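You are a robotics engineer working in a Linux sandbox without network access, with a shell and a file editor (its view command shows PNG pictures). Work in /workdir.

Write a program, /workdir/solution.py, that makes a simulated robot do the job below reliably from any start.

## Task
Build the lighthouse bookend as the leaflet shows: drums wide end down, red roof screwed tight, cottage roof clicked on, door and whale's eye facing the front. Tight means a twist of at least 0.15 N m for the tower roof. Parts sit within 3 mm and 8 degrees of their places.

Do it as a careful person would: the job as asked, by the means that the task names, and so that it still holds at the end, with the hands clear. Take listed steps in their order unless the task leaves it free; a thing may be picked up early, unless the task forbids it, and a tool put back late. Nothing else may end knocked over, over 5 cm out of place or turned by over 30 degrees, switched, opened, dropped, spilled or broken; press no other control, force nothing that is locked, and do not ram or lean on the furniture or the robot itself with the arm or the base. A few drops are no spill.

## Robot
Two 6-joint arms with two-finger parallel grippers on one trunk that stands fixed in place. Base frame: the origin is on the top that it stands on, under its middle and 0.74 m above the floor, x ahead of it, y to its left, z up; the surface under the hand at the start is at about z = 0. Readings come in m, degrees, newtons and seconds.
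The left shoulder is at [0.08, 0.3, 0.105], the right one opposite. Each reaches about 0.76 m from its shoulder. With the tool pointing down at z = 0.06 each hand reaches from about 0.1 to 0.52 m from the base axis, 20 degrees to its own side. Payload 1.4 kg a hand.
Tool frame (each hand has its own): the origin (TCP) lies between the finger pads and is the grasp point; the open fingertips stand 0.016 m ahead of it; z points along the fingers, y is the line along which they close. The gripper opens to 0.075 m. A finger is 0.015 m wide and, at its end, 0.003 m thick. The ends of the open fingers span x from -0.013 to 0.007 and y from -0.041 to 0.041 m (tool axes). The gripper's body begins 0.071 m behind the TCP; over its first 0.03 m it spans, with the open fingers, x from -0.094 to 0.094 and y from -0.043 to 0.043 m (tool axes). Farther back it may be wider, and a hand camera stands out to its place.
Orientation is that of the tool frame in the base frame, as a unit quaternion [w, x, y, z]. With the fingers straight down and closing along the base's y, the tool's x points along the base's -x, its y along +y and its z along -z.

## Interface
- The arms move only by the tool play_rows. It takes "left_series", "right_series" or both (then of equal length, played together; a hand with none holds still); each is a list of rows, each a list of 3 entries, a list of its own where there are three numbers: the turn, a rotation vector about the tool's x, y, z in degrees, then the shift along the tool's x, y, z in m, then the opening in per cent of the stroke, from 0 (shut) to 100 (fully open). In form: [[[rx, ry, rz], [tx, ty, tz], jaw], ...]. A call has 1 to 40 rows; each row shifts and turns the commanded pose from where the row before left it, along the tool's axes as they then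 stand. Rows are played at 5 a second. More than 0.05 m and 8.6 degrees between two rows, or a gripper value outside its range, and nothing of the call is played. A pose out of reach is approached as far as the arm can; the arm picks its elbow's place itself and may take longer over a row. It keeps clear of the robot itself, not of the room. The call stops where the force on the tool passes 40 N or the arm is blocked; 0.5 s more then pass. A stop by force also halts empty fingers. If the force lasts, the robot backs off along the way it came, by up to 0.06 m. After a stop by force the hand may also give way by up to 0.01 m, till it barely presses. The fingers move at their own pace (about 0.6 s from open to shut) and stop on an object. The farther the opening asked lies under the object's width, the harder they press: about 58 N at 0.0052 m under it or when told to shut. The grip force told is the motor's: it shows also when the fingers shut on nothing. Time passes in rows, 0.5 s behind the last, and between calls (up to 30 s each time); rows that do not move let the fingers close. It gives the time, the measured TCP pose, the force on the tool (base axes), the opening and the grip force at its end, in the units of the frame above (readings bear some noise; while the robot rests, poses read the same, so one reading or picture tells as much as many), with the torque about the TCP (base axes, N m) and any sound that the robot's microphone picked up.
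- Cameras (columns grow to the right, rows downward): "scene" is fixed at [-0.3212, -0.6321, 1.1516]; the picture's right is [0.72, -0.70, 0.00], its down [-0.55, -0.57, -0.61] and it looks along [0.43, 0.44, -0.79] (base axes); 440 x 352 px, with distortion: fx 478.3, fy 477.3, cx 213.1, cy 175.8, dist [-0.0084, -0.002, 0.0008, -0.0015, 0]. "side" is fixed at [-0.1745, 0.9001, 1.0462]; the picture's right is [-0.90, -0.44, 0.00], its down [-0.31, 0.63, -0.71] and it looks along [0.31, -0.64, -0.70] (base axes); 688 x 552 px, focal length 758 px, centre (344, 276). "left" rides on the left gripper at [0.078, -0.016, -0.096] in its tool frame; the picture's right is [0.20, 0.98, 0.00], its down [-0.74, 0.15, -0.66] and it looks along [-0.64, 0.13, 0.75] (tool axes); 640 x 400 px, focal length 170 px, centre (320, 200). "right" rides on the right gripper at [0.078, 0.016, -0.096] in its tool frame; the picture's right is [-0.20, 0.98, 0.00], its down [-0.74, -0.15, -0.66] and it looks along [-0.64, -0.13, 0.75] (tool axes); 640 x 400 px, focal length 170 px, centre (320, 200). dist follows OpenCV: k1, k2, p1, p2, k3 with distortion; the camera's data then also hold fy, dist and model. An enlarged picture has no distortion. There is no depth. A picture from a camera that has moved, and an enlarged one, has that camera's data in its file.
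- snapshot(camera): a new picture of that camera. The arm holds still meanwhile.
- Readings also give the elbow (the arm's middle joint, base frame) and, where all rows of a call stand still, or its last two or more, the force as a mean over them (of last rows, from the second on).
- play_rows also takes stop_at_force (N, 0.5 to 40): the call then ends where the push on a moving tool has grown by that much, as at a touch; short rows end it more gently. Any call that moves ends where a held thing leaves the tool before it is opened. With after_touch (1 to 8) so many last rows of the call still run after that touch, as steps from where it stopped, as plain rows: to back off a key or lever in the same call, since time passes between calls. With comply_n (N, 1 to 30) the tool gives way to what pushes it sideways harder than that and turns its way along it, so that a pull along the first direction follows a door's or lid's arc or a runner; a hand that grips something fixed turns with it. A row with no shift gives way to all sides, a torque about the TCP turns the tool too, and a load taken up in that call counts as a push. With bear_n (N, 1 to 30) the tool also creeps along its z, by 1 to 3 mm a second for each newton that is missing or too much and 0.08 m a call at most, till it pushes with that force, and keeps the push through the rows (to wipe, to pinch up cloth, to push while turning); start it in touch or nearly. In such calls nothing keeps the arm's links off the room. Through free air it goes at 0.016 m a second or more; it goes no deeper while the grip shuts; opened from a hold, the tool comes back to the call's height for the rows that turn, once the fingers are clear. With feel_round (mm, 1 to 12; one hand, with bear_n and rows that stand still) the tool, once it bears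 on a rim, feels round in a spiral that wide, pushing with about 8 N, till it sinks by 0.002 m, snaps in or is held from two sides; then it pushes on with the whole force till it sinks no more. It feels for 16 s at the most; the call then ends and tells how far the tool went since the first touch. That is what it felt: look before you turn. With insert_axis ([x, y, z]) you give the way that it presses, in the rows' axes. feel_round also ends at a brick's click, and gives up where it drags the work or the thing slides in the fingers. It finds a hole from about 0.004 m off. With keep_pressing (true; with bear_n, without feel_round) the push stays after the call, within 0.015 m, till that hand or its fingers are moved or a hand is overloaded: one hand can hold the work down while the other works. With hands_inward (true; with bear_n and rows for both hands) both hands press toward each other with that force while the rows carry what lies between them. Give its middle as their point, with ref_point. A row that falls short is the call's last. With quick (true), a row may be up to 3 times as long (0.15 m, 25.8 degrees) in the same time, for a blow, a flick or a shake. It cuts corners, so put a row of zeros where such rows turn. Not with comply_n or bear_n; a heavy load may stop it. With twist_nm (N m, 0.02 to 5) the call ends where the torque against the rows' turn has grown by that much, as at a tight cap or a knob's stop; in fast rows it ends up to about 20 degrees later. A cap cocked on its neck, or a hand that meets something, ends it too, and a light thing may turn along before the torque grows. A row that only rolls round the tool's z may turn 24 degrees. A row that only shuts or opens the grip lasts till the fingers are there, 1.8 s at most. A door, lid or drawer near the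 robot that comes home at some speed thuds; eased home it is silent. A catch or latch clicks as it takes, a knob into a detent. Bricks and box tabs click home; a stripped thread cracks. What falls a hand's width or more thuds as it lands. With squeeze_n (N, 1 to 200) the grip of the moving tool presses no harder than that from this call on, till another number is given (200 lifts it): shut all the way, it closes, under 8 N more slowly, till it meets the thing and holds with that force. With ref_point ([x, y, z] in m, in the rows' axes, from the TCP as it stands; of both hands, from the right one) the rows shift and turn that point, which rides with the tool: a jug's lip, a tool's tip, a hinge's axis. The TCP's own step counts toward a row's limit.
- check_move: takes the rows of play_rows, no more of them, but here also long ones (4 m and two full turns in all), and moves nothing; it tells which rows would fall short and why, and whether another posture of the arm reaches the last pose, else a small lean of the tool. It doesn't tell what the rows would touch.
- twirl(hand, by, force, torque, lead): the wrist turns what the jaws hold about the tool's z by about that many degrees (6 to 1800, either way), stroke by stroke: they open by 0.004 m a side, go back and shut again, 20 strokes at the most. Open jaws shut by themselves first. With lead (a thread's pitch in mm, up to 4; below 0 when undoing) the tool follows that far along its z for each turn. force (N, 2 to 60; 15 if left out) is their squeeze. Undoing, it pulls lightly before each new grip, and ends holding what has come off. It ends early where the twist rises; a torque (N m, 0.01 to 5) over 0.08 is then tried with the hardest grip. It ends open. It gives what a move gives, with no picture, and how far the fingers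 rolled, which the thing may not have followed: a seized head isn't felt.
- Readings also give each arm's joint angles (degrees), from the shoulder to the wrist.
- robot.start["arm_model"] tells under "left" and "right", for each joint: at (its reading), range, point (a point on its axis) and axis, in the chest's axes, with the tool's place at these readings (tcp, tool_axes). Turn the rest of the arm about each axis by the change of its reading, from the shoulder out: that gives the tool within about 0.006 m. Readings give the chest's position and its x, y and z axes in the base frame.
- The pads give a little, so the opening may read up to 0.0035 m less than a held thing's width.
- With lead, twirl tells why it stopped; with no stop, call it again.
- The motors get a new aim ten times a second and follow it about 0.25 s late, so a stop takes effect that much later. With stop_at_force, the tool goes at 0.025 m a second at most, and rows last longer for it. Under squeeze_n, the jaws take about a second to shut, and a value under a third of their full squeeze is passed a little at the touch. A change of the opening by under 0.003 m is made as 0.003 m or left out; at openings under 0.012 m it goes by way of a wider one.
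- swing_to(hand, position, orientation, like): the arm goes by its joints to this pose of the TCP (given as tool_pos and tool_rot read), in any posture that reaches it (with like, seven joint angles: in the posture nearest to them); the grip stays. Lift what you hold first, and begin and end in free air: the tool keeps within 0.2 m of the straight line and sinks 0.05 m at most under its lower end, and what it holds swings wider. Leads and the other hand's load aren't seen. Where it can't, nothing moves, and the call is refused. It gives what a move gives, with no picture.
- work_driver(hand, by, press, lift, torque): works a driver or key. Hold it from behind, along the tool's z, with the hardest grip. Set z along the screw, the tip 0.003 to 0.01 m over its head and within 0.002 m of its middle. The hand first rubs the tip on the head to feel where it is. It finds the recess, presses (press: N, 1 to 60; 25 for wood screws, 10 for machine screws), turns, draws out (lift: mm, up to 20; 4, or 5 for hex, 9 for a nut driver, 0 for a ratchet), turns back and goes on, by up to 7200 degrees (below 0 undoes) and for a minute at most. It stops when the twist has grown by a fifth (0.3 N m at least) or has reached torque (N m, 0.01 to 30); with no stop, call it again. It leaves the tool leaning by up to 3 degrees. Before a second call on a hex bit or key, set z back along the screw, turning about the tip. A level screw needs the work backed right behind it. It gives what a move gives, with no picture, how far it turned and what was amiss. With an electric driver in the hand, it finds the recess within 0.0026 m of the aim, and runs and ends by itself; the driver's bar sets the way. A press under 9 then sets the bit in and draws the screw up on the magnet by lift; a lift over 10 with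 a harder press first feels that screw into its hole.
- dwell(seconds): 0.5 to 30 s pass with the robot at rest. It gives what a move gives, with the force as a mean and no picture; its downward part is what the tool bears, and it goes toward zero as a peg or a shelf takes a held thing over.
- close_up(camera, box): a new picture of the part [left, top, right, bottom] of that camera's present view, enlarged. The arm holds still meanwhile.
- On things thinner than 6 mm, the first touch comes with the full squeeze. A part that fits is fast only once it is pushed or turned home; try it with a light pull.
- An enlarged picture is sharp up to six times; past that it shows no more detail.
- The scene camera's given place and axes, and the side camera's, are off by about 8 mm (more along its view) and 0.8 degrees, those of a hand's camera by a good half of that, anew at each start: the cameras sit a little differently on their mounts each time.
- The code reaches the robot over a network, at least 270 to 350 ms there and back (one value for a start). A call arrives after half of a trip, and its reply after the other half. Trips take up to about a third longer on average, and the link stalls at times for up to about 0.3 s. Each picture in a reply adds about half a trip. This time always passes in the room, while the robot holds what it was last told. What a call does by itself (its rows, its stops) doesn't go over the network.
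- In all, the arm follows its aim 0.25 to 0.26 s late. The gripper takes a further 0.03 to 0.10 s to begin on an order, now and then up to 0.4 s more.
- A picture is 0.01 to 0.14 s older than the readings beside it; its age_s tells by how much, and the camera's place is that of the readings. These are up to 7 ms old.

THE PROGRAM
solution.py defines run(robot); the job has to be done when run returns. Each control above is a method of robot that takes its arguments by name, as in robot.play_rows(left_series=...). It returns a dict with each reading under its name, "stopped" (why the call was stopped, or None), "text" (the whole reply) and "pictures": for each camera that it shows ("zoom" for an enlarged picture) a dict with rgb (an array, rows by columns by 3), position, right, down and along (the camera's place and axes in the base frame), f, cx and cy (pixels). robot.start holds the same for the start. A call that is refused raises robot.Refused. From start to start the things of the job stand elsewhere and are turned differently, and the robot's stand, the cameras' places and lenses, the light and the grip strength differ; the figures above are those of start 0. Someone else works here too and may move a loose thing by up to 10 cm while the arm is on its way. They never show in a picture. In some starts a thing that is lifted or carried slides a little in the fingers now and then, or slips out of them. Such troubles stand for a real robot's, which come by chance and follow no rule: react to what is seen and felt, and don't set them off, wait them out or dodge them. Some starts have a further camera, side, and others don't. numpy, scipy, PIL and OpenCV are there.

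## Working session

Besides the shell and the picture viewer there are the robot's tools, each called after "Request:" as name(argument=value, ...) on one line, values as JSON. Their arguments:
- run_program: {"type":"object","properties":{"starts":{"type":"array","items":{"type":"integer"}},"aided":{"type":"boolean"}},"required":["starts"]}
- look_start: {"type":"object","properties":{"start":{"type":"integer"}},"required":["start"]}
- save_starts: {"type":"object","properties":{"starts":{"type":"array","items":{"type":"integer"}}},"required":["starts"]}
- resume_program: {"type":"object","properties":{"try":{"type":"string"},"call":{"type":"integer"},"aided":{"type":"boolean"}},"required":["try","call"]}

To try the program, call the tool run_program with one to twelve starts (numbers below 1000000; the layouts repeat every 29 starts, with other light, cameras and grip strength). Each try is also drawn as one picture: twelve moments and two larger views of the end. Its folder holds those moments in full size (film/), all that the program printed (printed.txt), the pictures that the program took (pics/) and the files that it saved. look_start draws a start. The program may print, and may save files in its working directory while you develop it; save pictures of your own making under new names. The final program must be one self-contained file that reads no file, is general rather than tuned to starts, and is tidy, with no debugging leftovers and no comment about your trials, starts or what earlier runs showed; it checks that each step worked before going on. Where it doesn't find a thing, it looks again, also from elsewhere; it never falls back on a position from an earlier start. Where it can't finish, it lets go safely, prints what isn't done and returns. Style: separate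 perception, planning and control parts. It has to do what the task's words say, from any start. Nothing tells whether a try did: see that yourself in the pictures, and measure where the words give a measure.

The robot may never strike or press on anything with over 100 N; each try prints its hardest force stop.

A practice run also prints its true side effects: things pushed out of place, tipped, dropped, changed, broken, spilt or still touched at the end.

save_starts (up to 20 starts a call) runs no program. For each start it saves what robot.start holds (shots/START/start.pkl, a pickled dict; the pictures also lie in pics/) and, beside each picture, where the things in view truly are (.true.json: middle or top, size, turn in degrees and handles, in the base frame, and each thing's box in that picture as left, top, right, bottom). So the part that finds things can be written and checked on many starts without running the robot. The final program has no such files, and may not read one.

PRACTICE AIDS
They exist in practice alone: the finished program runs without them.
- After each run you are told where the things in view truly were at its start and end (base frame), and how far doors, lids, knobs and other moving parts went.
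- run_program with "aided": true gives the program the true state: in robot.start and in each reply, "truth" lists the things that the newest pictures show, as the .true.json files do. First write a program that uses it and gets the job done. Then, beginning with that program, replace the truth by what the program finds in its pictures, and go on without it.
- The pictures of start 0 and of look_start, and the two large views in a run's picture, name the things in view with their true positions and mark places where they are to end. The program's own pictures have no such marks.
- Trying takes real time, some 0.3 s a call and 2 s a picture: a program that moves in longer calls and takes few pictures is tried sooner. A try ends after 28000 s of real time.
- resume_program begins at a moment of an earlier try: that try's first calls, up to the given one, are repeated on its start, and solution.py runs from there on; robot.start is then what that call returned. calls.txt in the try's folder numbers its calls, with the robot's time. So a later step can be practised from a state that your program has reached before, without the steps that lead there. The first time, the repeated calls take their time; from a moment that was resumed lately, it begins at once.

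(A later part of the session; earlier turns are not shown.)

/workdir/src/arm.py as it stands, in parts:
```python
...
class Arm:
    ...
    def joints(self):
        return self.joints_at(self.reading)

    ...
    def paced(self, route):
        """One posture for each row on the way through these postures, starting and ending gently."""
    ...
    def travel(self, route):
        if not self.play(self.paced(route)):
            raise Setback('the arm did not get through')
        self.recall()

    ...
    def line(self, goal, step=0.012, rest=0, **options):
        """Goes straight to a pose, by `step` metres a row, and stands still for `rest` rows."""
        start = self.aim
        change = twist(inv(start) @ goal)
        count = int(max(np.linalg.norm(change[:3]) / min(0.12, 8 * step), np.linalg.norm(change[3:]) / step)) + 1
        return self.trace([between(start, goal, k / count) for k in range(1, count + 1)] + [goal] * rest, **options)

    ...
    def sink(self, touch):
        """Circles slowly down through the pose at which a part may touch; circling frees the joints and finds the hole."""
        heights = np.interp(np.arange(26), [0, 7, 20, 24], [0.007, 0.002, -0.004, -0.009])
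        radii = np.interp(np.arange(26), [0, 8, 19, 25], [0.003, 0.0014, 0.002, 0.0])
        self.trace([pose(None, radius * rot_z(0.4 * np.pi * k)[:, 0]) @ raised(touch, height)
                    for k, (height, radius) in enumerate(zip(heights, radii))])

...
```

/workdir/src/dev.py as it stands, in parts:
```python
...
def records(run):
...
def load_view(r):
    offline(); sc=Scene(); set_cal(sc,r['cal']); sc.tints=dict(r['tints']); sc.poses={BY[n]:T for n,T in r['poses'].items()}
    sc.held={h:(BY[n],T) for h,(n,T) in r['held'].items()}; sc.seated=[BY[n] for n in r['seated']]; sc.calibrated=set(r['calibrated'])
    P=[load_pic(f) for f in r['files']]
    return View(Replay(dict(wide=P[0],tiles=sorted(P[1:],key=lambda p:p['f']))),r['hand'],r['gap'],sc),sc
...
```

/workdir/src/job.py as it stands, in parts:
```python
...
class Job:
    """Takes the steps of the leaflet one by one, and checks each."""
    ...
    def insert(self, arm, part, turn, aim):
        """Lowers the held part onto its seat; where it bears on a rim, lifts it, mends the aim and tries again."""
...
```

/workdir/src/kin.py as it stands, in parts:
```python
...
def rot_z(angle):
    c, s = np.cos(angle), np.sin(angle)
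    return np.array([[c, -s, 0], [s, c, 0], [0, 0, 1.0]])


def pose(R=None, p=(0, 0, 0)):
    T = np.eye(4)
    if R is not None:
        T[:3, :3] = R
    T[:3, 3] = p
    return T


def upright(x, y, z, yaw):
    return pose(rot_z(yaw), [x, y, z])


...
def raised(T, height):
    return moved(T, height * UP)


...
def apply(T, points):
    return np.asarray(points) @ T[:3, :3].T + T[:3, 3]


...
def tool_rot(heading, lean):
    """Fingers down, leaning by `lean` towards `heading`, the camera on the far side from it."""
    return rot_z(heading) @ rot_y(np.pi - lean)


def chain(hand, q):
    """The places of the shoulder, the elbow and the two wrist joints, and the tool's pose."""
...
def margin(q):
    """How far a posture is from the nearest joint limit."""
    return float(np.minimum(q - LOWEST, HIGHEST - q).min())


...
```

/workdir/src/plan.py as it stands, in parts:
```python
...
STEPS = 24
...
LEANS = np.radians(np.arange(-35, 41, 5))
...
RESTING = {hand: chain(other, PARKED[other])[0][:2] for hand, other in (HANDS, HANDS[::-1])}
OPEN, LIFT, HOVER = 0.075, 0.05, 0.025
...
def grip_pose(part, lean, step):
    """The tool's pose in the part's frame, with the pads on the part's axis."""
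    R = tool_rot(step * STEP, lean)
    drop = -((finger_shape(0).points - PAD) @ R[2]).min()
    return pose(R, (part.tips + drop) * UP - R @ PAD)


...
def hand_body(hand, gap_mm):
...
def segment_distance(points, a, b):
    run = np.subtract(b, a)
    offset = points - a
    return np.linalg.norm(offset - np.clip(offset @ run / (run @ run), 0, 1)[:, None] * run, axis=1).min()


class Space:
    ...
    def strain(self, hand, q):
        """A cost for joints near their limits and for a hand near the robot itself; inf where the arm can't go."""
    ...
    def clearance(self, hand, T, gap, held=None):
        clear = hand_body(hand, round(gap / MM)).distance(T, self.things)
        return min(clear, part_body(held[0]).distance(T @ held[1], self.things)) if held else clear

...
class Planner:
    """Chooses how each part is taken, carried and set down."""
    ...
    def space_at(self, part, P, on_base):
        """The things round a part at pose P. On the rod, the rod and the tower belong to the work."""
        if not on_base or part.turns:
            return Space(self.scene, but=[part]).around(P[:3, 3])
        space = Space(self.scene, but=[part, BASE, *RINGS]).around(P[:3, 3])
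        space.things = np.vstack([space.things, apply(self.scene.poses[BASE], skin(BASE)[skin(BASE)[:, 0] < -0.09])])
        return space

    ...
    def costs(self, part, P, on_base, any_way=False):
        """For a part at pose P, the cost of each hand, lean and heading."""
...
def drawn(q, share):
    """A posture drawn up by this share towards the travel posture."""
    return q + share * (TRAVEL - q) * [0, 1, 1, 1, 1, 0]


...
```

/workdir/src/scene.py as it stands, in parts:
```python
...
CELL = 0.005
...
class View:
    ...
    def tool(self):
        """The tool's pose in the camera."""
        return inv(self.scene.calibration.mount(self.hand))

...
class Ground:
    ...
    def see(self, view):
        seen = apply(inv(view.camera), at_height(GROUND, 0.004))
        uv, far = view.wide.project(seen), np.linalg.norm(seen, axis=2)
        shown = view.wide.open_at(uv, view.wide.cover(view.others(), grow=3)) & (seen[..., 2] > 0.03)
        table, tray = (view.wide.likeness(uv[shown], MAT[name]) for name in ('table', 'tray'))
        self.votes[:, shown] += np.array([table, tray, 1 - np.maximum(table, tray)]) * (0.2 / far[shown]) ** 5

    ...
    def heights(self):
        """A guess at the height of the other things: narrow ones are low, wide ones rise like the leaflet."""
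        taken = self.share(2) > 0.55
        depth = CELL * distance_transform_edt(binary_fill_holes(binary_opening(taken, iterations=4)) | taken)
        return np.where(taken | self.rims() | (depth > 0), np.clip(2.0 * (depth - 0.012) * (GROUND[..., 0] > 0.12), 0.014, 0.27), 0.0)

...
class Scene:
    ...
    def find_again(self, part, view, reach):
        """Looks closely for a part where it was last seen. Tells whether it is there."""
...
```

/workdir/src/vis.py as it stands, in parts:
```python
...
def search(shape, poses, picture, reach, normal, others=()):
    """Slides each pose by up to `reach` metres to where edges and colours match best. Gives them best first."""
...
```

Request:
run_program(starts=[3,2,0,26,10,17], aided=true)

```text
start 3: the program ran to its end; ended at 551 s after 399 calls; force stops 0; side effects: none; picture: runs/029_start3/film.png
truly, at the start (base frame, m): bookend base middle [0.392, 0.256, 0.083], turned -80.0 degrees; rock disc middle [0.156, 0.269, 0.007], turned 75.0 degrees; large red drum middle [0.355, 0.615, 0.018], turned -90.0 degrees; large white drum middle [0.339, 0.52, 0.018], turned 153.0 degrees; small red drum middle [0.355, 0.445, 0.016], turned -90.0 degrees; small white drum middle [0.265, 0.615, 0.016], turned -90.0 degrees; gallery disc middle [0.236, 0.741, 0.006], turned 145.0 degrees; lantern drum middle [0.445, 0.487, 0.016], turned -90.0 degrees; toy cottage middle [0.185, -0.03, 0.023], turned -79.0 degrees; toy whale middle [0.208, -0.145, 0.027], turned -79.0 degrees; tower roof middle [0.445, 0.573, 0.022], turned -90.0 degrees; cottage roof middle [0.293, -0.009, 0.017], turned -79.0 degrees; tower tray middle [0.355, 0.53, 0.006], turned -90.0 degrees; island tray middle [0.275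, -0.074, 0.01], turned -79.0 degrees
truly, at the end (base frame, m): bookend base middle [0.392, 0.256, 0.083], turned -80.0 degrees; rock disc middle [0.156, 0.269, 0.007], turned 75.0 degrees; large red drum middle [0.355, 0.615, 0.018], turned -90.0 degrees; large white drum middle [0.339, 0.52, 0.018], turned 153.0 degrees; small red drum middle [0.355, 0.445, 0.016], turned -90.0 degrees; small white drum middle [0.265, 0.615, 0.016], turned -90.0 degrees; gallery disc middle [0.236, 0.741, 0.006], turned 145.0 degrees; lantern drum middle [0.445, 0.487, 0.016], turned -90.0 degrees; toy cottage middle [0.429, 0.196, 0.041], turned -80.0 degrees; toy whale middle [0.362, 0.208, 0.031], turned -80.0 degrees; tower roof middle [0.445, 0.573, 0.022], turned -90.0 degrees; cottage roof middle [0.429, 0.196, 0.061], turned -81.0 degrees; tower tray middle [0.355, 0.53, 0.006], turned -90.0 degrees
Setback: the whale does not go onto its seat
Setback: the rock disc cannot be reached
Setback: the rock disc cannot be reached
Setback: the rock disc cannot be reached
Setback: the rock disc cannot be reached
Setback: the rock disc cannot be reached
Setback: the rock disc cannot be reached
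Setback: the rock disc cannot be reached
Setback: the rock disc cannot be reached
Setback: the rock disc cannot be reached
Setback: the rock disc cannot be reached
Stopped: a step has failed too often
Not done: the rock disc is not in place; the large red drum is not in place; the large white drum is not in place; the small red drum is not in place; the small white drum is not in place; the gallery disc is not in place; the lantern drum is not in place; the tower roof is not in place; the tower roof is not tight

start 2: the program ran to its end; ended at 2013 s after 1438 calls; force stops 0; side effects: none; picture: runs/029_start2/film.png
truly, at the start (base frame, m): bookend base middle [0.163, -0.056, 0.083], turned 80.0 degrees; rock disc middle [0.14, 0.131, 0.007], turned 141.0 degrees; large red drum middle [0.369, 0.317, 0.018], turned -14.0 degrees; large white drum middle [0.355, 0.23, 0.018], turned -90.0 degrees; small red drum middle [0.355, 0.145, 0.016], turned -90.0 degrees; small white drum middle [0.265, 0.315, 0.016], turned -90.0 degrees; gallery disc middle [0.333, -0.005, 0.006], turned 111.0 degrees; lantern drum middle [0.456, 0.202, 0.016], turned -161.0 degrees; toy cottage middle [0.208, -0.328, 0.023], turned -82.0 degrees; toy whale middle [0.225, -0.445, 0.027], turned -82.0 degrees; tower roof middle [0.445, 0.273, 0.022], turned -90.0 degrees; cottage roof middle [0.317, -0.313, 0.017], turned -82.0 degrees; tower tray middle [0.355, 0.23, 0.006], turned -90.0 degrees; island tray middle [0.296, -0.376, 0.01], turned -82.0 degrees; lighthouse bookend leaflet middle [0.624, -0.05, 0.133], turned -90.0 degrees
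truly, at the end (base frame, m): bookend base middle [0.162, -0.057, 0.083], turned 80.0 degrees; rock disc middle [0.141, -0.075, 0.031], turned 64.0 degrees; large red drum middle [0.141, -0.075, 0.05], turned 167.0 degrees; large white drum middle [0.141, -0.075, 0.074], turned 169.0 degrees; small white drum middle [0.141, -0.075, 0.116], turned -154.0 degrees; gallery disc middle [0.141, -0.075, 0.131], turned 114.0 degrees; lantern drum middle [0.141, -0.076, 0.147], turned 84.0 degrees; toy cottage middle [0.148, 0.013, 0.041], turned 79.0 degrees; toy whale middle [0.207, -0.022, 0.031], turned 80.0 degrees; tower roof middle [0.141, -0.075, 0.172], turned 149.0 degrees; cottage roof middle [0.148, 0.013, 0.061], turned 78.0 degrees; island tray middle [0.295, -0.376, 0.01], turned -82.0 degrees; tower tray middle [0.355, 0.23, 0.006], turned -90.0 degrees
Setback: the cottage does not go onto its seat
Setback: the cottage does not go onto its seat
Setback: the cottage is no longer on its seat
Setback: the cottage is nowhere to be seen
Setback: the cottage is nowhere to be seen
Setback: the cottage is nowhere to be seen
Setback: the cottage is nowhere to be seen
Setback: the cottage is nowhere to be seen
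Setback: the cottage is nowhere to be seen
Stopped: a step has failed too often
Not done: the cottage is not in place

start 0: the program ran to its end; ended at 1153 s after 796 calls; force stops 0; side effects: none; picture: runs/029_start0/film.png
truly, at the start (base frame, m): bookend base middle [0.381, -0.058, 0.083], turned 99.0 degrees; rock disc middle [0.166, 0.26, 0.007], turned 73.0 degrees; large red drum middle [0.355, 0.315, 0.018], turned -90.0 degrees; large white drum middle [0.355, 0.23, 0.018], turned -90.0 degrees; small red drum middle [0.336, 0.129, 0.016], turned 65.0 degrees; small white drum middle [0.265, 0.315, 0.016], turned -90.0 degrees; gallery disc middle [0.371, 0.453, 0.006], turned 93.0 degrees; lantern drum middle [0.445, 0.187, 0.016], turned -90.0 degrees; toy cottage middle [0.258, -0.284, 0.023], turned -101.0 degrees; toy whale middle [0.234, -0.399, 0.027], turned -101.0 degrees; tower roof middle [0.445, 0.273, 0.022], turned -90.0 degrees; cottage roof middle [0.365, -0.306, 0.017], turned -101.0 degrees; tower tray middle [0.355, 0.23, 0.006], turned -90.0 degrees; island tray middle [0.324, -0.359, 0.01], turned -101.0 degrees; lighthouse bookend leaflet middle [0.625, -0.048, 0.133], turned -91.0 degrees
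truly, at the end (base frame, m): bookend base middle [0.385, -0.057, 0.083], turned 99.0 degrees; rock disc middle [0.371, -0.081, 0.031], turned -99.0 degrees; large red drum middle [0.37, -0.082, 0.05], turned -126.0 degrees; large white drum middle [0.37, -0.081, 0.074], turned -165.0 degrees; small red drum middle [0.371, -0.081, 0.096], turned 93.0 degrees; small white drum middle [0.371, -0.081, 0.116], turned 166.0 degrees; gallery disc middle [0.371, -0.082, 0.131], turned 13.0 degrees; lantern drum middle [0.371, -0.081, 0.147], turned -112.0 degrees; toy cottage middle [0.349, 0.005, 0.041], turned 98.0 degrees; toy whale middle [0.416, -0.009, 0.031], turned 99.0 degrees; tower roof middle [0.37, -0.081, 0.172], turned -106.0 degrees; cottage roof middle [0.349, 0.005, 0.061], turned -83.0 degrees; island tray middle [0.324, -0.359, 0.01], turned -101.0 degrees; tower tray middle [0.355, 0.23, 0.006], turned -90.0 degrees
Setback: row 1 steps farther than a row can; nothing moved
The bookend is built.

start 26: the program ran to its end; ended at 1030 s after 721 calls; force stops 0; side effects: none; picture: runs/029_start26/film.png
truly, at the start (base frame, m): bookend base middle [0.327, 0.25, 0.083], turned -95.0 degrees; rock disc middle [0.184, 0.292, 0.007], turned 19.0 degrees; large red drum middle [0.355, 0.615, 0.018], turned -90.0 degrees; large white drum middle [0.355, 0.53, 0.018], turned -90.0 degrees; small red drum middle [0.366, 0.451, 0.016], turned -33.0 degrees; small white drum middle [0.265, 0.615, 0.016], turned -90.0 degrees; gallery disc middle [0.044, 0.581, 0.006], turned 135.0 degrees; lantern drum middle [0.448, 0.504, 0.016], turned -98.0 degrees; toy cottage middle [0.199, -0.007, 0.023], turned -82.0 degrees; toy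 whale middle [0.181, -0.109, 0.027], turned -94.0 degrees; tower roof middle [0.445, 0.573, 0.022], turned -90.0 degrees; cottage roof middle [0.299, 0.0, 0.017], turned -94.0 degrees; tower tray middle [0.355, 0.53, 0.006], turned -90.0 degrees; island tray middle [0.265, -0.058, 0.01], turned -94.0 degrees
truly, at the end (base frame, m): bookend base middle [0.327, 0.25, 0.083], turned -95.0 degrees; rock disc middle [0.347, 0.27, 0.031], turned -38.0 degrees; large red drum middle [0.347, 0.27, 0.05], turned -141.0 degrees; large white drum middle [0.347, 0.27, 0.074], turned -170.0 degrees; small red drum middle [0.347, 0.27, 0.096], turned -40.0 degrees; small white drum middle [0.347, 0.27, 0.116], turned -149.0 degrees; gallery disc middle [0.347, 0.27, 0.131], turned 39.0 degrees; lantern drum middle [0.347, 0.27, 0.147], turned -134.0 degrees; toy cottage middle [0.347, 0.181, 0.041], turned -95.0 degrees; toy whale middle [0.285, 0.211, 0.031], turned -95.0 degrees; tower roof middle [0.347, 0.27, 0.172], turned -157.0 degrees; cottage roof middle [0.347, 0.181, 0.061], turned 84.0 degrees; tower tray middle [0.355, 0.53, 0.006], turned -90.0 degrees
The bookend is built.

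start 10: the program ran to its end; ended at 1034 s after 715 calls; force stops 0; side effects: none; picture: runs/029_start10/film.png
truly, at the start (base frame, m): bookend base middle [0.242, 0.249, 0.083], turned 91.0 degrees; rock disc middle [0.382, 0.205, 0.007], turned -9.0 degrees; large red drum middle [0.245, 0.648, 0.018], turned -89.0 degrees; large white drum middle [0.246, 0.563, 0.018], turned -89.0 degrees; small red drum middle [0.248, 0.478, 0.016], turned -89.0 degrees; small white drum middle [0.155, 0.646, 0.016], turned -89.0 degrees; gallery disc middle [0.13, 0.587, 0.012], turned 17.0 degrees; lantern drum middle [0.335, 0.541, 0.016], turned -176.0 degrees; toy cottage middle [0.189, 0.008, 0.023], turned -83.0 degrees; toy whale middle [0.21, -0.126, 0.027], turned -84.0 degrees; tower roof middle [0.335, 0.608, 0.022], turned -89.0 degrees; cottage roof middle [0.306, 0.003, 0.017], turned -84.0 degrees; lighthouse bookend leaflet middle [0.631, 0.259, 0.133], turned -90.0 degrees; island tray middle [0.283, -0.06, 0.01], turned -84.0 degrees; tower tray middle [0.246, 0.563, 0.006], turned -89.0 degrees
truly, at the end (base frame, m): bookend base middle [0.241, 0.25, 0.083], turned 91.0 degrees; rock disc middle [0.224, 0.228, 0.031], turned 36.0 degrees; large red drum middle [0.223, 0.227, 0.05], turned -147.0 degrees; large white drum middle [0.224, 0.227, 0.074], turned -144.0 degrees; small red drum middle [0.224, 0.228, 0.096], turned -73.0 degrees; small white drum middle [0.223, 0.228, 0.116], turned -117.0 degrees; gallery disc middle [0.224, 0.228, 0.131], turned 3.0 degrees; lantern drum middle [0.224, 0.227, 0.147], turned 142.0 degrees; toy cottage middle [0.214, 0.315, 0.041], turned 91.0 degrees; toy whale middle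 [0.278, 0.293, 0.031], turned 91.0 degrees; tower roof middle [0.224, 0.227, 0.172], turned -165.0 degrees; cottage roof middle [0.214, 0.315, 0.061], turned -88.0 degrees; tower tray middle [0.246, 0.563, 0.006], turned -89.0 degrees
The bookend is built.

start 17: the program ran to its end; ended at 1280 s after 843 calls; force stops 0; side effects: none; picture: runs/029_start17/film.png
truly, at the start (base frame, m): bookend base middle [0.323, -0.163, 0.083], turned -86.0 degrees; rock disc middle [0.439, -0.189, 0.007], turned 85.0 degrees; large red drum middle [0.313, 0.268, 0.018], turned -91.0 degrees; large white drum middle [0.311, 0.183, 0.018], turned -91.0 degrees; small red drum middle [0.299, 0.109, 0.016], turned -63.0 degrees; small white drum middle [0.223, 0.27, 0.016], turned -91.0 degrees; gallery disc middle [0.163, -0.116, 0.006], turned -13.0 degrees; lantern drum middle [0.386, 0.133, 0.016], turned 9.0 degrees; toy cottage middle [0.247, -0.388, 0.023], turned 175.0 degrees; toy whale middle [0.223, -0.437, 0.025], turned 135.0 degrees; tower roof middle [0.402, 0.207, 0.022], turned 89.0 degrees; cottage roof middle [0.359, -0.427, 0.017], turned -105.0 degrees; tower tray middle [0.311, 0.183, 0.006], turned -91.0 degrees; island tray middle [0.314, -0.477, 0.01], turned -105.0 degrees; lighthouse bookend leaflet middle [0.587, -0.056, 0.133], turned -90.0 degrees
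truly, at the end (base frame, m): bookend base middle [0.325, -0.163, 0.083], turned -86.0 degrees; rock disc middle [0.341, -0.14, 0.031], turned 105.0 degrees; large red drum middle [0.341, -0.14, 0.05], turned -103.0 degrees; large white drum middle [0.341, -0.14, 0.074], turned -114.0 degrees; small red drum middle [0.341, -0.14, 0.096], turned -109.0 degrees; small white drum middle [0.341, -0.14, 0.116], turned -139.0 degrees; gallery disc middle [0.341, -0.14, 0.131], turned -8.0 degrees; lantern drum middle [0.341, -0.14, 0.147], turned 13.0 degrees; toy cottage middle [0.355, -0.227, 0.041], turned -86.0 degrees; toy whale middle [0.29, -0.208, 0.031], turned -86.0 degrees; tower roof middle [0.341, -0.14, 0.172], turned 41.0 degrees; cottage roof middle [0.355, -0.227, 0.061], turned -85.0 degrees; island tray middle [0.314, -0.477, 0.01], turned -105.0 degrees; tower tray middle [0.311, 0.183, 0.006], turned -91.0 degrees
Setback: the whale cannot be reached
Setback: the whale cannot be reached
Setback: the whale cannot be reached
Setback: the whale cannot be reached
Setback: the cottage roof does not go onto its seat
The bookend is built.
```

```bash
cd /workdir; N=6 ./sm 029; echo; W=150 ./lg 029_start3 | grep -A12 -m1 "PICK rock"; W=150 ./lg 029_start3 | grep -B22 -m1 "does not go"
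```

```text
== 029_start0 picks 13 aims 57 strokes 12 end  793 1144.7
 139  176.8 HUNT cottage [ 0.22 -0.33  0.01]
 243  324.1 SETBACK row 1 steps farther than a row can; nothing moved
== 029_start10 picks 13 aims 36 strokes 16 end  713 1027.0
== 029_start17 picks 15 aims 55 strokes 12 end  841 1274.5
 121  156.2 SETBACK the whale cannot be reached
 123  163.8 HUNT whale [ 0.15  0.47 -0.  ]
 135  181.4 SETBACK the whale cannot be reached
 137  187.8 HUNT whale [ 0.23  0.45 -0.01]
 142  191.9 SETBACK the whale cannot be reached
 145  198.2 HUNT whale [0.18 0.46 0.  ]
== 029_start2 picks 12 aims 68 strokes 17 end 1438 2009.7
 204  292.8 SETBACK the cottage does not go onto its seat
 260  380.8 SETBACK the cottage does not go onto its seat
 910 1420.0 SETBACK the cottage is no longer on its seat
 911 1420.0 HUNT cottage [0.15 0.01 0.02]
 992 1513.0 SETBACK the cottage is nowhere to be seen
 993 1513.0 HUNT cottage [0.15 0.01 0.02]
== 029_start26 picks 14 aims 36 strokes 14 end  719 1022.4
 450  631.3 HUNT gallery disc [0.04 0.58 0.  ]
== 029_start3 picks 6 aims 23 strokes 0 end  397  542.6
 152  214.4 SETBACK the whale does not go onto its seat
 307  431.7 SETBACK the rock disc cannot be reached
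 311  437.2 HUNT base None
 318  444.6 HUNT rock disc [0.15 0.27 0.  ]
 331  462.6 SETBACK the rock disc cannot be reached
 336  468.4 HUNT base None

 299 419.7 PICK rock disc left -30 1 3.20
 307 431.7 look rock disc 0.78 True [-1.1 0.7 -0.0 deg | -2.2 4.1 -2.0 mm] true [0.156, 0.269, 0.007] 75.0
 307 431.7 SETBACK the rock disc cannot be reached
 311 437.2 HUNT base None
 315 444.6 survey left True 0.87 [ 0.79 0.27 -0.75 6.38 -0.94 -1.4 ] [16.37 2.39 -6.94]
 318 444.6 HUNT rock disc [0.15 0.27 0. ]
 322 450.7 survey left True 0.91 [ 0.78 0.38 -0.96 6.48 -0.94 -1.38] [15.88 2.71 -7.31]
 323 450.7 PICK rock disc left -35 1 8.57
 331 462.6 look rock disc 0.78 True [-1.3 0.2 -0.0 deg | -2.9 0.8 -1.8 mm] true [0.156, 0.269, 0.007] 75.0
 331 462.6 SETBACK the rock disc cannot be reached
 336 468.4 HUNT base None
 340 476.6 survey left True 0.89 [ 0.78 0.38 -0.96 6.49 -0.94 -1.4 ] [15.56 2.83 -7.32]
 343 476.6 HUNT rock disc [0.15 0.27 0. ]
 104 131.3 at part 1.06 [-0.2 0.2 -0.1 deg | 0.1 0.6 0.9 mm] [ 0.9 -1.8 0.4]
 105 133.1 gripped 11.40 25.50 [-0.0 0.0 -0.1 deg | -0.5 -1.0 -1.1 mm]
 108 135.7 near whale 0.96 0.91 [-0.3 -0.2 -0.2 deg | -0.5 -1.1 1.8 mm]
 108 135.7 PUT 1.51
 116 145.7 near whale 0.92 0.89 [0.2 0.0 0.0 deg | 0.2 0.1 -0.2 mm]
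 116 145.7 aim 0.94 [1.0 0.1 -0.1 deg | -0.4 1.5 34.7 mm] entry 12 T [0.363, 0.208, 0.065] -80.0
 119 149.3 near whale 0.92 0.89 [0.1 0.1 -0.0 deg | -0.5 -0.1 0.2 mm]
 119 149.3 aim 0.93 [0.2 0.0 0.0 deg | 0.4 0.4 20.2 mm] entry 12 T [0.362, 0.207, 0.051] -80.0
 123 161.1 near whale 0.92 0.87 [0.1 0.3 0.1 deg | -0.2 0.0 0.2 mm]
 123 161.1 aim 0.93 [0.7 0.1 0.4 deg | 0.9 2.1 12.9 mm] entry 12 T [0.364, 0.207, 0.043] -80.0
 128 166.5 near whale 0.91 0.87 [0.0 -0.3 -0.0 deg | 0.1 0.0 -0.2 mm]
 128 166.5 aim 0.95 [0.0 -0.1 0.0 deg | 0.9 0.2 18.9 mm] entry 12 T [0.362, 0.207, 0.049] -80.0
 132 177.7 near whale 0.91 0.86 [0.2 0.4 0.0 deg | -0.2 0.0 0.2 mm]
 132 177.7 aim 0.92 [0.9 -0.1 0.4 deg | -1.1 1.8 13.0 mm] entry 12 T [0.363, 0.209, 0.043] -80.0
 137 182.8 near whale 0.91 0.87 [0.0 -0.1 -0.0 deg | 0.1 0.0 -0.2 mm]
 137 182.8 aim 0.93 [-0.0 0.0 0.1 deg | -0.9 0.3 18.3 mm] entry 12 T [0.362, 0.208, 0.049] -80.0
 141 194.0 near whale 0.90 0.86 [0.0 0.2 0.0 deg | -0.2 -0.0 0.2 mm]
 141 194.0 aim 0.93 [0.9 -0.2 0.5 deg | 0.5 2.9 13.0 mm] entry 12 T [0.365, 0.207, 0.043] -80.0
 146 199.2 near whale 0.91 0.87 [0.0 -0.2 -0.0 deg | 0.1 0.0 -0.1 mm]
 146 199.2 aim 0.93 [0.1 0.0 0.4 deg | -0.4 0.8 17.9 mm] entry 12 T [0.363, 0.208, 0.048] -80.0
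 150 210.4 near whale 0.89 0.86 [0.0 0.2 0.0 deg | -0.2 -0.0 0.1 mm]
 150 210.4 aim 0.94 [0.9 -0.1 0.2 deg | -1.1 3.6 13.0 mm] entry 12 T [0.365, 0.209, 0.043] -80.0
 152 214.4 SETBACK the whale does not go onto its seat
```

```bash
cd /workdir
cat > st.py <<'E'
"""st.py RUN.. : per insertion attempt: miss before and after the descent"""
import sys,glob,re
for run in sys.argv[1:]:
  for d in sorted(glob.glob(f'/workdir/runs/{run}*')):
    out=[]; part=None; prev=None
    for l in open(d+'/log.txt'):
        m=re.search(r'near (.+?) \d',l)
        if m: name=m.group(1)
        m=re.search(r'aim \S+ \[(.*) deg \| (\S+) (\S+) (\S+) mm\] entry (\d+)',l)
        if m:
            x,y,z,e=map(float,m.groups()[1:])
            if name!=part: part=name; out.append('\n   %-16s'%name)
            if prev is not None and prev>3 and z-e<2.5: out.append('%s(%.1f,%.1f)'%('ok' if z-e<-2 else 'X',x,y))
            prev=z-e
    print(d.split('/')[-1],*[o for o in out])
E
python st.py 029 | awk '/^0/ || /X/'; echo; python st.py 026 | awk '/^0/ || /X/'
```

```text
029_start0 
   whale            X(-1.6,-2.6) ok(-0.1,0.1) 
   cottage roof     X(0.8,-1.4) ok(1.4,0.4) X(-0.3,-2.0) ok(1.0,-0.7) 
   small white drum X(-1.6,-3.9) ok(0.1,0.4) 
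   tower roof       X(0.1,-0.7) ok(-0.3,-0.2)
029_start10 
029_start17 
   whale            X(1.5,-1.9) X(0.9,-1.8) X(3.2,0.0) ok(0.7,-0.1) 
   cottage roof     X(2.1,-2.2) X(0.0,-1.6) X(2.5,-2.0) X(0.5,-1.5) X(-0.9,-1.3) ok(-0.0,-0.5) 
029_start2 
   large red drum   X(-2.0,2.4) X(-1.2,2.0) X(-2.8,2.1) ok(0.4,0.5) 
   large white drum X(-2.3,2.2) X(-1.5,1.1) X(-3.2,0.2) ok(0.4,-0.2) 
029_start26 
   cottage          X(1.7,-1.9) 
029_start3 
   whale            X(0.9,2.1) X(-1.1,1.8) X(0.5,2.9) X(-1.1,3.6) ok(-0.6,0.1) 
   cottage roof     X(-2.0,1.7) ok(-0.1,1.4)

026_start1 
026_start2 
026_start3 
026_start32 
   whale            X(1.0,1.8) ok(3.2,-0.9) X(-5.9,5.2) ok(-0.1,-0.2) 
   cottage          X(-1.3,-1.9) X(-2.2,-4.4) X(-1.0,-2.9) X(-0.4,-1.9) ok(0.5,-0.2) 
026_start40 
   rock disc        X(-0.9,0.4) ok(1.2,-0.4) 
026_start58 
```

```bash
cd /workdir && cat >> src/dev.py <<'E'
def scene_at(run,call):
    R=records(run); v,sc=load_view([r for r in R if r['call']<=call][-1])
    V=[x['votes'] for x in R if 'votes' in x and x['call']<=call+30]
    if V: sc.ground.votes=V[-1].astype(float)
    return v,sc
E
cat > /tmp/a.py <<'E'
import sys; sys.path.insert(0,'src')
from dev import *
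v,sc=scene_at('029_start3',307); rock=RINGS[0]
sc.find_again(rock,v,0.035); sc.ground.see(v); P=sc.poses[rock]; print(P[:3,3])
pl=Planner(sc); sp=pl.space_at(rock,P,False)
T=pl.costs(rock,P,False); print('finite',np.isfinite(T).sum((1,2)),T.min((1,2)))
S=np.array([[[sp.strain(h,ik(h,P@grip_pose(rock,l,s))) for s in range(STEPS)] for l in LEANS] for h in HANDS]); print('strain only',np.isfinite(S).sum((1,2)),S.min((1,2)))
for h,l,s in zip(*np.nonzero(np.isfinite(S))):
    G=P@grip_pose(rock,LEANS[l],s); print(HANDS[h],round(np.degrees(LEANS[l])),s,'%.1f'%S[h,l,s],'top %.1f'%sp.strain(HANDS[h],ik(HANDS[h],raised(G,LIFT))),'clear %.0f'%(1e3*sp.clearance(HANDS[h],G,0.074)),'%.1f'%T[h,l,s])
H=sc.ground.heights(); i,j=int((P[0,3]+.02)/CELL),int((P[1,3]+.66)/CELL)
for row in H[i-18:i+14:2,j-24:j+24:2]: print(' '.join('%3d'%(x*1e3) for x in row))
E
python /tmp/a.py | head -60
```

```text
[0.15 0.27 0.  ]
finite [0 0] [inf inf]
strain only [0 0] [inf inf]
  0   0   0   0   0   0  14  14  14  14  14  14  14  14  14  14   0  14  14  14  14  14  14  14
  0   0   0   0   0   0  14  14  14  14  14  14  14  14  14  14   0   0   0  14  14  14  14  14
  0   0   0   0   0   0  14  14  14  14  14  14  14  14  14  14  14   0  14  14  14  14  14  14
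  0   0   0   0   0   0  14  14  14  14  14  14  14  14  14  14  14  14  14  14  14  14  14  14
  0   0   0   0   0   0   0   0   0   0   0   0   0   0   0   0   0   0   0   0   0   0   0   0
  0   0   0   0   0   0   0   0   0   0   0   0   0   0   0   0   0   0   0   0   0   0   0   0
  0   0   0   0   0   0   0   0   0   0   0   0   0   0   0   0   0   0   0   0   0   0   0   0
  0   0   0   0   0   0   0   0   0   0   0   0   0   0   0   0   0   0   0   0   0   0   0   0
  0   0   0   0   0   0   0   0   0   0   0   0   0   0   0  14   0   0  14  14  14   0   0   0
  0   0   0   0   0   0   0   0   0   0   0   0   0   0   0   0   0   0  14  14  14  14  14   0
  0   0   0   0   0   0   0   0   0   0   0   0   0   0   0   0   0   0  14  14  14  14  14  14
  0   0   0   0   0   0   0   0   0   0   0   0   0   0   0   0   0   0   0   0   0  14  14   0
  0   0   0   0   0   0   0   0   0   0   0   0   0   0   0   0   0   0   0   0   0   0   0   0
  0   0   0   0   0   0   0   0   0   0   0   0   0   0   0   0   0   0   0   0   0   0   0   0
  0   0   0   0   0   0   0   0   0   0   0   0   0   0   0   0   0   0   0   0   0   0   0   0
  0   0   0   0   0   0   0   0   0   0   0   0   0   0   0   0   0   0   0   0   0   0   0   0
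```

```bash
cd /workdir && W=150 ./lg 029_start2 875 912; echo; W=150 ./lg 029_start2 165 205 | grep -v near; echo; W=150 ./lg 029_start0 228 244; echo;  W=150 ./lg 029_start17 118 190 | grep -v survey
```

```text
 167 227.9 SEAT cottage 0.90 0.93 [-0.2 -0.2 0.2 deg | 0.3 -0.3 0.5 mm] true [0.346, 0.181, 0.041] -95.0
 167 227.9 PICK cottage roof left 15 12 0.97
 176 249.1 look cottage roof 0.98 True [-0.2 0.5 0.2 deg | 1.0 0.6 4.7 mm] true [0.3, 0.0, 0.017] -94.0
 180 252.1 look cottage roof 0.98 True [-0.2 0.6 0.0 deg | -0.1 0.1 -0.1 mm] true [0.3, 0.0, 0.017] -94.0
 184 258.7 at part 0.82 [-0.4 -0.0 0.1 deg | -0.5 0.6 0.3 mm] [1. 0.3 0.7]
 185 260.6 gripped 37.50 26.30 [-0.2 -0.2 0.2 deg | -0.6 0.1 1.1 mm]
 188 262.9 PUT 1.10
 197 275.2 aim 0.90 [0.3 -0.7 0.2 deg | 1.4 -1.1 31.8 mm] entry 6 T [0.345, 0.18, 0.093] 85.0
 201 278.9 aim 0.91 [0.9 -0.5 0.0 deg | 0.5 -0.4 16.0 mm] entry 6 T [0.346, 0.181, 0.077] 85.0
 205 290.5 aim 0.92 [0.1 -0.3 0.0 deg | 0.0 -0.3 1.0 mm] entry 6 T [0.346, 0.181, 0.062] 85.0

 228 305.2 pressed 22 [-0.6 -2.3 18.6]
 231 306.4 near cottage roof 0.93 0.94 [0.0 2.1 0.0 deg | -0.3 -0.0 0.2 mm]
 231 306.4 aim 0.80 [-2.4 -0.4 -0.4 deg | 1.7 0.7 1.7 mm] entry 6 T [0.347, 0.004, 0.063] -82.0
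 232 311.0 pressed 28 [-3.1 -6.7 24.1]
 235 312.1 near cottage roof 0.90 0.93 [0.3 3.4 0.2 deg | -1.1 0.1 0.8 mm]
 235 312.1 aim 0.80 [-3.8 -0.1 -1.0 deg | 0.9 0.5 2.3 mm] entry 6 T [0.348, 0.004, 0.063] -83.0
 236 317.2 pressed 30 [-4.6 -9. 25.9]
 239 318.4 near cottage roof 0.86 0.95 [0.7 4.0 -0.1 deg | -1.0 0.1 0.7 mm]
 239 318.4 aim 0.76 [-4.9 -0.0 -2.2 deg | 0.9 0.0 2.8 mm] entry 6 T [0.348, 0.005, 0.063] -84.0
 243 324.1 near cottage roof 0.76 0.91 [-0.0 0.3 -0.3 deg | 0.8 -0.0 -0.0 mm]
 243 324.1 aim 0.84 [1.2 9.9 -0.4 deg | -2.3 2.2 10.1 mm] entry 6 T [0.347, 0.003, 0.071] -82.0
 243 324.1 SETBACK row 1 steps farther than a row can; nothing moved

 120 156.2 look whale 0.59 True [0.0 3.1 -179.8 deg | 38.7 2.2 8.3 mm] true [0.223, -0.437, 0.025] 135.0
 121 156.2 SETBACK the whale cannot be reached
 123 163.8 HUNT whale [ 0.15 0.47 -0. ]
 130 170.6 PICK whale left -5 12 4.40
 135 181.4 look whale 0.75 True [-3.4 0.0 -0.8 deg | -20.5 -3.2 -12.9 mm] true [0.223, -0.437, 0.025] 135.0
 135 181.4 SETBACK the whale cannot be reached
 137 187.8 HUNT whale [ 0.23 0.45 -0.01]
 142 191.9 SETBACK the whale cannot be reached
 145 198.2 HUNT whale [0.18 0.46 0. ]
 153 202.8 SETBACK the whale cannot be reached
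 156 202.8 HUNT base None
 162 216.7 PICK whale right 5 12 1.44
 168 227.7 look whale 1.00 True [1.1 -0.7 1.2 deg | 11.0 -7.8 3.9 mm] true [0.223, -0.437, 0.025] 135.0
 172 231.2 look whale 0.98 True [1.0 -1.2 -0.1 deg | 0.4 0.2 -0.4 mm] true [0.223, -0.437, 0.025] 135.0
 175 236.5 at part 0.60 [-0.1 -0.1 0.2 deg | 0.1 -0.2 -0.6 mm] [-2.7 1.6 -0.2]
 176 238.4 gripped 11.50 25.40 [-0.0 0.1 0.3 deg | 0.3 -1.6 1.1 mm]
 179 240.8 near whale 0.96 0.80 [0.0 -0.7 -0.0 deg | -0.4 1.7 0.2 mm]
 179 240.8 PUT 1.74
 187 252.1 near whale 0.94 0.72 [0.3 0.5 0.2 deg | -0.8 0.2 -0.3 mm]
 187 252.1 aim 0.78 [0.7 0.7 -0.1 deg | -1.1 2.4 35.9 mm] entry 12 T [0.29, -0.207, 0.067] -86.0
 190 256.2 near whale 0.95 0.71 [-0.0 -0.2 0.0 deg | 0.4 -0.0 0.3 mm]
 190 256.2 aim 0.93 [0.0 -0.1 -0.0 deg | 1.2 1.4 21.9 mm] entry 12 T [0.289, -0.209, 0.052] -86.0awk: warning: command line argument `/workdir/runs/029_start2' is a directory: skipped
awk: warning: command line argument `/workdir/runs/029_start2' is a directory: skipped
```

```bash
cd /workdir && sed -i 's#^f=.*#f=/workdir/runs/$1/log.txt#' lg && W=150 ./lg 029_start2 875 912; echo; W=150 ./lg 029_start2 165 205 | grep -v near; cat > solution.py <<'E'
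import sys; sys.path.insert(0,'/workdir/src')
from job import *
import pickle
def run(robot):
    job=Job(robot); rock=RINGS[0]; out=[]
    for arm in job.arms.values():
        heading=arm.joints[0]
        arm.line(pose(tool_rot(heading,0.5),arm.tool[:3,3]+rot_z(heading)@[-0.03,0,0.12]),0.02); arm.travel([PARKED[arm.hand]])
    for x,y in ((0.145,0.27),):
        P=upright(x,y,0,0)
        for hand,arm in job.arms.items():
            arm.jaw=98.0
            for lean in np.radians([-45,-35,-25,-10,5,20,35,50,65]):
                for step in range(STEPS):
                    T=P@grip_pose(rock,lean,step); q=ik(hand,T); top=ik(hand,raised(T,LIFT))
                    if min(margin(q),margin(top))<0.03: continue
                    path=arm.paced([drawn(top,1),drawn(top,.5),top])[::-3][::-1]+[ik(hand,raised(T,h)) for h in (.03,.015,0)]
                    rows,_=arm.rows(path)
                    try: text=robot.check_move(**{hand+'_series':rows})['text']
                    except robot.Refused as e: text='REF '+str(e)
                    out.append((x,y,hand,lean,step,len(rows),text))
    pickle.dump(out,open('oracle.pkl','wb')); print(len(out))
E
```

```text
 879 1376.5 near tower roof 0.86 0.99 [-0.0 0.1 -0.0 deg | 0.6 0.2 0.1 mm]
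 879 1376.5 SEAT tower roof 0.78 0.86 [-0.0 0.1 -0.0 deg | 0.6 0.2 0.1 mm] true [0.141, -0.075, 0.172] 158.0
 884 1386.4 stop stopped in row 3 (right hand): the torque grew by the amount asked; the commanded pose is now the measured one []
 884 1386.4 stroke False 11.51 [ 0.17 -0.05 -0.23] {}
 889 1389.1 near tower roof 0.90 0.99 [0.1 -0.0 0.0 deg | 0.7 0.3 0.1 mm]
 889 1389.1 SEAT tower roof 0.82 0.90 [0.1 -0.0 0.0 deg | 0.7 0.3 0.1 mm] true [0.141, -0.075, 0.172] 149.0
 895 1399.9 stop stopped in row 4 (right hand): the torque grew by the amount asked; the commanded pose is now the measured one []
 895 1399.9 stroke False 11.98 [ 0.11 -0.04 -0.13] {}
 900 1402.5 near tower roof 0.84 0.99 [0.0 0.1 0.0 deg | 0.6 0.2 0.0 mm]
 900 1402.5 SEAT tower roof 0.81 0.84 [0.0 0.1 0.0 deg | 0.6 0.2 0.0 mm] true [0.141, -0.075, 0.172] 149.0
 908 1420.0 near whale 0.95 0.92 [0.2 0.2 -0.0 deg | -0.2 0.3 0.4 mm]
 908 1420.0 SEAT whale 0.86 0.95 [0.2 0.2 -0.0 deg | -0.2 0.3 0.4 mm] true [0.207, -0.022, 0.031] 80.0
 909 1420.0 near cottage 0.02 0.01 [-0.1 0.1 -1.2 deg | 0.0 0.0 -0.2 mm]
 909 1420.0 SEAT cottage 0.86 0.01 [-0.1 0.1 -1.2 deg | 0.0 0.0 -0.2 mm] true [0.148, 0.013, 0.041] 79.0
 910 1420.0 near cottage roof 0.96 1.00 [-0.5 0.3 -2.2 deg | 0.4 -0.3 -1.5 mm]
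 910 1420.0 SEAT cottage roof 0.86 0.96 [-0.5 0.3 -2.2 deg | 0.4 -0.3 -1.5 mm] true [0.148, 0.013, 0.061] 78.0
 910 1420.0 SETBACK the cottage is no longer on its seat
 911 1420.0 HUNT cottage [0.15 0.01 0.02]

 165 220.8 aim 0.90 [0.1 0.0 -0.4 deg | 0.1 -0.3 20.2 mm] entry 11 T [0.15, 0.014, 0.061] 80.0
 170 233.3 aim 0.90 [-0.0 -1.7 -0.2 deg | 4.1 -0.1 18.2 mm] entry 11 T [0.15, 0.017, 0.059] 80.0
 176 239.6 aim 0.91 [-0.1 -1.0 -0.3 deg | 2.1 0.1 21.9 mm] entry 11 T [0.15, 0.015, 0.063] 80.0
 181 251.8 aim 0.91 [-0.1 -1.9 -0.3 deg | 5.7 0.4 17.5 mm] entry 11 T [0.15, 0.018, 0.058] 80.0
 187 258.0 aim 0.92 [-0.0 -0.8 -0.3 deg | 2.4 0.7 21.9 mm] entry 11 T [0.149, 0.016, 0.063] 80.0
 191 270.1 aim 0.87 [0.0 -2.1 -0.2 deg | 3.8 -0.8 18.4 mm] entry 11 T [0.151, 0.016, 0.059] 80.0
 197 275.7 aim 0.92 [0.1 -0.4 -0.3 deg | 2.7 -0.6 20.1 mm] entry 11 T [0.151, 0.016, 0.06] 80.0
 202 287.9 aim 0.90 [-0.0 -2.3 -0.4 deg | 4.9 -0.6 19.9 mm] entry 11 T [0.151, 0.019, 0.058] 80.0
 204 292.8 SETBACK the cottage does not go onto its seat
```

Request:
run_program(starts=[3], aided=true)

```text
start 3: the program ran to its end; ended at 58 s after 146 calls; force stops 0; side effects: none; picture: runs/030_start3/film.png
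truly, at the start (base frame, m): bookend base middle [0.392, 0.256, 0.083], turned -80.0 degrees; rock disc middle [0.156, 0.269, 0.007], turned 75.0 degrees; large red drum middle [0.355, 0.615, 0.018], turned -90.0 degrees; large white drum middle [0.339, 0.52, 0.018], turned 153.0 degrees; small red drum middle [0.355, 0.445, 0.016], turned -90.0 degrees; small white drum middle [0.265, 0.615, 0.016], turned -90.0 degrees; gallery disc middle [0.236, 0.741, 0.006], turned 145.0 degrees; lantern drum middle [0.445, 0.487, 0.016], turned -90.0 degrees; toy cottage middle [0.185, -0.03, 0.023], turned -79.0 degrees; toy whale middle [0.208, -0.145, 0.027], turned -79.0 degrees; tower roof middle [0.445, 0.573, 0.022], turned -90.0 degrees; cottage roof middle [0.293, -0.009, 0.017], turned -79.0 degrees; tower tray middle [0.355, 0.53, 0.006], turned -90.0 degrees; island tray middle [0.275, -0.074, 0.01], turned -79.0 degrees
truly, at the end (base frame, m): bookend base middle [0.392, 0.256, 0.083], turned -80.0 degrees; rock disc middle [0.156, 0.269, 0.007], turned 75.0 degrees; large red drum middle [0.355, 0.615, 0.018], turned -90.0 degrees; large white drum middle [0.339, 0.52, 0.018], turned 153.0 degrees; small red drum middle [0.355, 0.445, 0.016], turned -90.0 degrees; small white drum middle [0.265, 0.615, 0.016], turned -90.0 degrees; gallery disc middle [0.236, 0.741, 0.006], turned 145.0 degrees; lantern drum middle [0.445, 0.487, 0.016], turned -90.0 degrees; toy cottage middle [0.185, -0.03, 0.023], turned -79.0 degrees; toy whale middle [0.208, -0.145, 0.027], turned -79.0 degrees; tower roof middle [0.445, 0.573, 0.022], turned -90.0 degrees; cottage roof middle [0.293, -0.009, 0.017], turned -79.0 degrees; tower tray middle [0.355, 0.53, 0.006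], turned -90.0 degrees
142
```

```bash
cd /workdir && cp /tmp/solution_stub.py solution.py && cat > /tmp/a.py <<'E'
import sys,re; sys.path.insert(0,'src')
from dev import *
D=pickle.load(open('runs/030_start3/oracle.pkl','rb')); rock=RINGS[0]
def own(hand,q):
    (shoulder, elbow, _, _), T = chain(hand, q); pts=apply(T,hand_body(hand,66).points)
    return np.array([segment_distance(pts,ROOT['left']*[1,1,0],ROOT['left']+.02*UP)-.068,segment_distance(pts,shoulder,elbow)-.055,segment_distance(pts,*RESTING[hand])-.07])
rows={}
for x,y,hand,lean,step,n,text in D:
    T=upright(x,y,0,0)@grip_pose(rock,lean,step)
    o=np.minimum(own(hand,ik(hand,T)),own(hand,ik(hand,raised(T,LIFT))))
    rows.setdefault((hand,round(np.degrees(lean))),[]).append('%d:%s%d%s'%(step,'REF' if text.startswith('REF') else 'x' if 'fall short' in text else 'OK',o.min()*1e3,'rup'[o.argmin()]))
for k,v in rows.items(): print(k,*v)
print([t for *_,t in D if 'fall short' in t][0][:400])
E
python /tmp/a.py; W=150 ./lg 029_start2 128 166 | grep -v near;  W=150 ./lg 029_start2 260 330 | grep -E "PICK|PUT|aim|set down"
```

```text
('left', -45) 0:OK-7u 1:OK0u 2:OK-7r 3:x-13r 4:x-14r 5:x-28u 6:x-38u 7:x-51r 8:x-52r 9:x-55r 13:x-58r 14:x-53r 15:x-43r 16:x-33u 17:x-19u 18:x-16u 19:x-21u 20:OK-23u 21:OK-19u 22:OK-13u 23:OK-12u
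('left', -35) 0:OK-11u 1:OK-2u 2:OK-7r 3:x-13r 4:x-18u 5:x-31u 6:x-40r 7:x-47r 8:x-47r 13:x-47r 14:x-44r 15:x-45r 16:x-33u 17:x-24u 18:x-14r 19:x-22u 20:x-29u 21:x-26u 22:x-19u 23:OK-18u
('left', -25) 0:OK-19u 1:OK-4u 2:OK-7r 3:x-13r 4:x-24u 5:x-32r 6:x-41r 7:x-38r 8:x-44r 14:x-35r 15:x-41r 16:x-36r 17:x-28u 18:x-15u 19:x-21r 20:x-34u 21:x-40u 22:x-31u 23:x-30u
('left', -10) 0:x-33r 1:OK-12r 2:x-7u 3:x-21u 4:x-31u 5:x-36r 6:x-32r 7:x-32u 8:x-53r 13:x-57r 14:x-41r 15:x-28r 16:x-36r 17:x-33r 18:x-26u 19:x-25r 20:x-39r 21:x-60r 22:x-52r 23:x-52r
('left', 5) 0:x-33r 1:x-13u 2:x-24u 3:x-33r 4:x-37r 5:x-31r 6:x-23r 7:x-43r 14:x-52r 15:x-29r 16:x-26r 17:x-36r 18:x-36r 19:x-26u 20:x-38r 21:x-61r 22:x-61r 23:x-53r
('left', 20) 0:x-29r 1:x-36u 2:x-44u 3:x-43r 4:x-36u 5:x-22u 16:x-22r 17:x-31u 18:x-41u 19:x-42r 20:x-41u 21:x-46r 22:x-51u 23:x-51r
('left', 35) 0:x-44r 1:x-56r 2:x-53r 20:x-52r 21:x-52r 22:x-42u 23:x-41r
('right', 35) 3:x-43r 4:x-30p 5:x-41p 6:x-47p 7:x-43p 8:x-37p
('right', 50) 2:x-57r 3:x-40r 4:x-38p 5:x-37p 6:x-32p 7:x-22p 8:OK-9p 9:OK2p
('right', 65) 1:x-59r 2:x-55r 3:x-44p 4:x-39p 5:x-28p 6:x-13r 7:x-9r 8:OK-2r 9:OK6r
left hand would fall short: row 6 (row 6: the arm would meet the robot's body; short by 0.005 m and 2.0 degrees; another posture of the arm reaches the last pose)
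 130 171.4 aim 0.94 [0.3 1.1 0.2 deg | -0.2 0.4 0.8 mm] entry 12 T [0.208, -0.021, 0.031] 80.0
 134 175.8 SEAT whale 0.93 0.93 [0.1 0.4 0.0 deg | 0.4 0.3 0.7 mm] true [0.208, -0.021, 0.031] 80.0
 134 175.8 PICK cottage right -10 0 5.43
 141 189.6 look cottage 1.00 False [-2.7 -0.8 0.7 deg | -5.1 -3.2 0.2 mm] true [0.208, -0.328, 0.023] -82.0
 145 192.8 look cottage 0.97 False [-2.5 -0.9 0.1 deg | 0.3 0.0 -0.0 mm] true [0.208, -0.328, 0.023] -82.0
 148 198.6 at part 1.14 [-0.1 0.0 -0.1 deg | 0.9 0.7 -0.1 mm] [ 0.4 -0.9 0.8]
 149 200.6 gripped 31.90 27.80 [-0.0 0.2 0.2 deg | 1.1 0.0 0.7 mm]
 152 202.8 PUT 2.27
 161 216.7 aim 0.93 [0.7 5.4 -0.5 deg | -0.3 0.5 37.9 mm] entry 11 T [0.15, 0.015, 0.078] 80.0
 165 220.8 aim 0.90 [0.1 0.0 -0.4 deg | 0.1 -0.3 20.2 mm] entry 11 T [0.15, 0.014, 0.061] 80.0
 270 398.6 set down [-0.1 0.2 -0.1 deg | -1.7 -0.5 13.9 mm]
 274 402.3 PICK cottage right -20 18 1.78
 292 425.9 PUT 2.02
 301 438.4 aim 0.88 [-2.0 0.0 -0.8 deg | 2.0 -1.9 34.0 mm] entry 11 T [0.15, 0.015, 0.077] 79.0
 305 442.4 aim 0.95 [-1.8 -0.6 0.1 deg | 1.8 0.4 22.7 mm] entry 11 T [0.148, 0.015, 0.064] 80.0
 309 454.6 aim 0.98 [0.3 -0.1 -0.3 deg | -0.2 -0.2 2.4 mm] entry 11 T [0.149, 0.013, 0.043] 80.0
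 314 460.6 aim 0.98 [0.5 -0.1 -0.4 deg | -0.2 0.2 0.1 mm] entry 11 T [0.149, 0.013, 0.041] 79.0
 319 464.9 PICK cottage roof right 35 18 3.08
```

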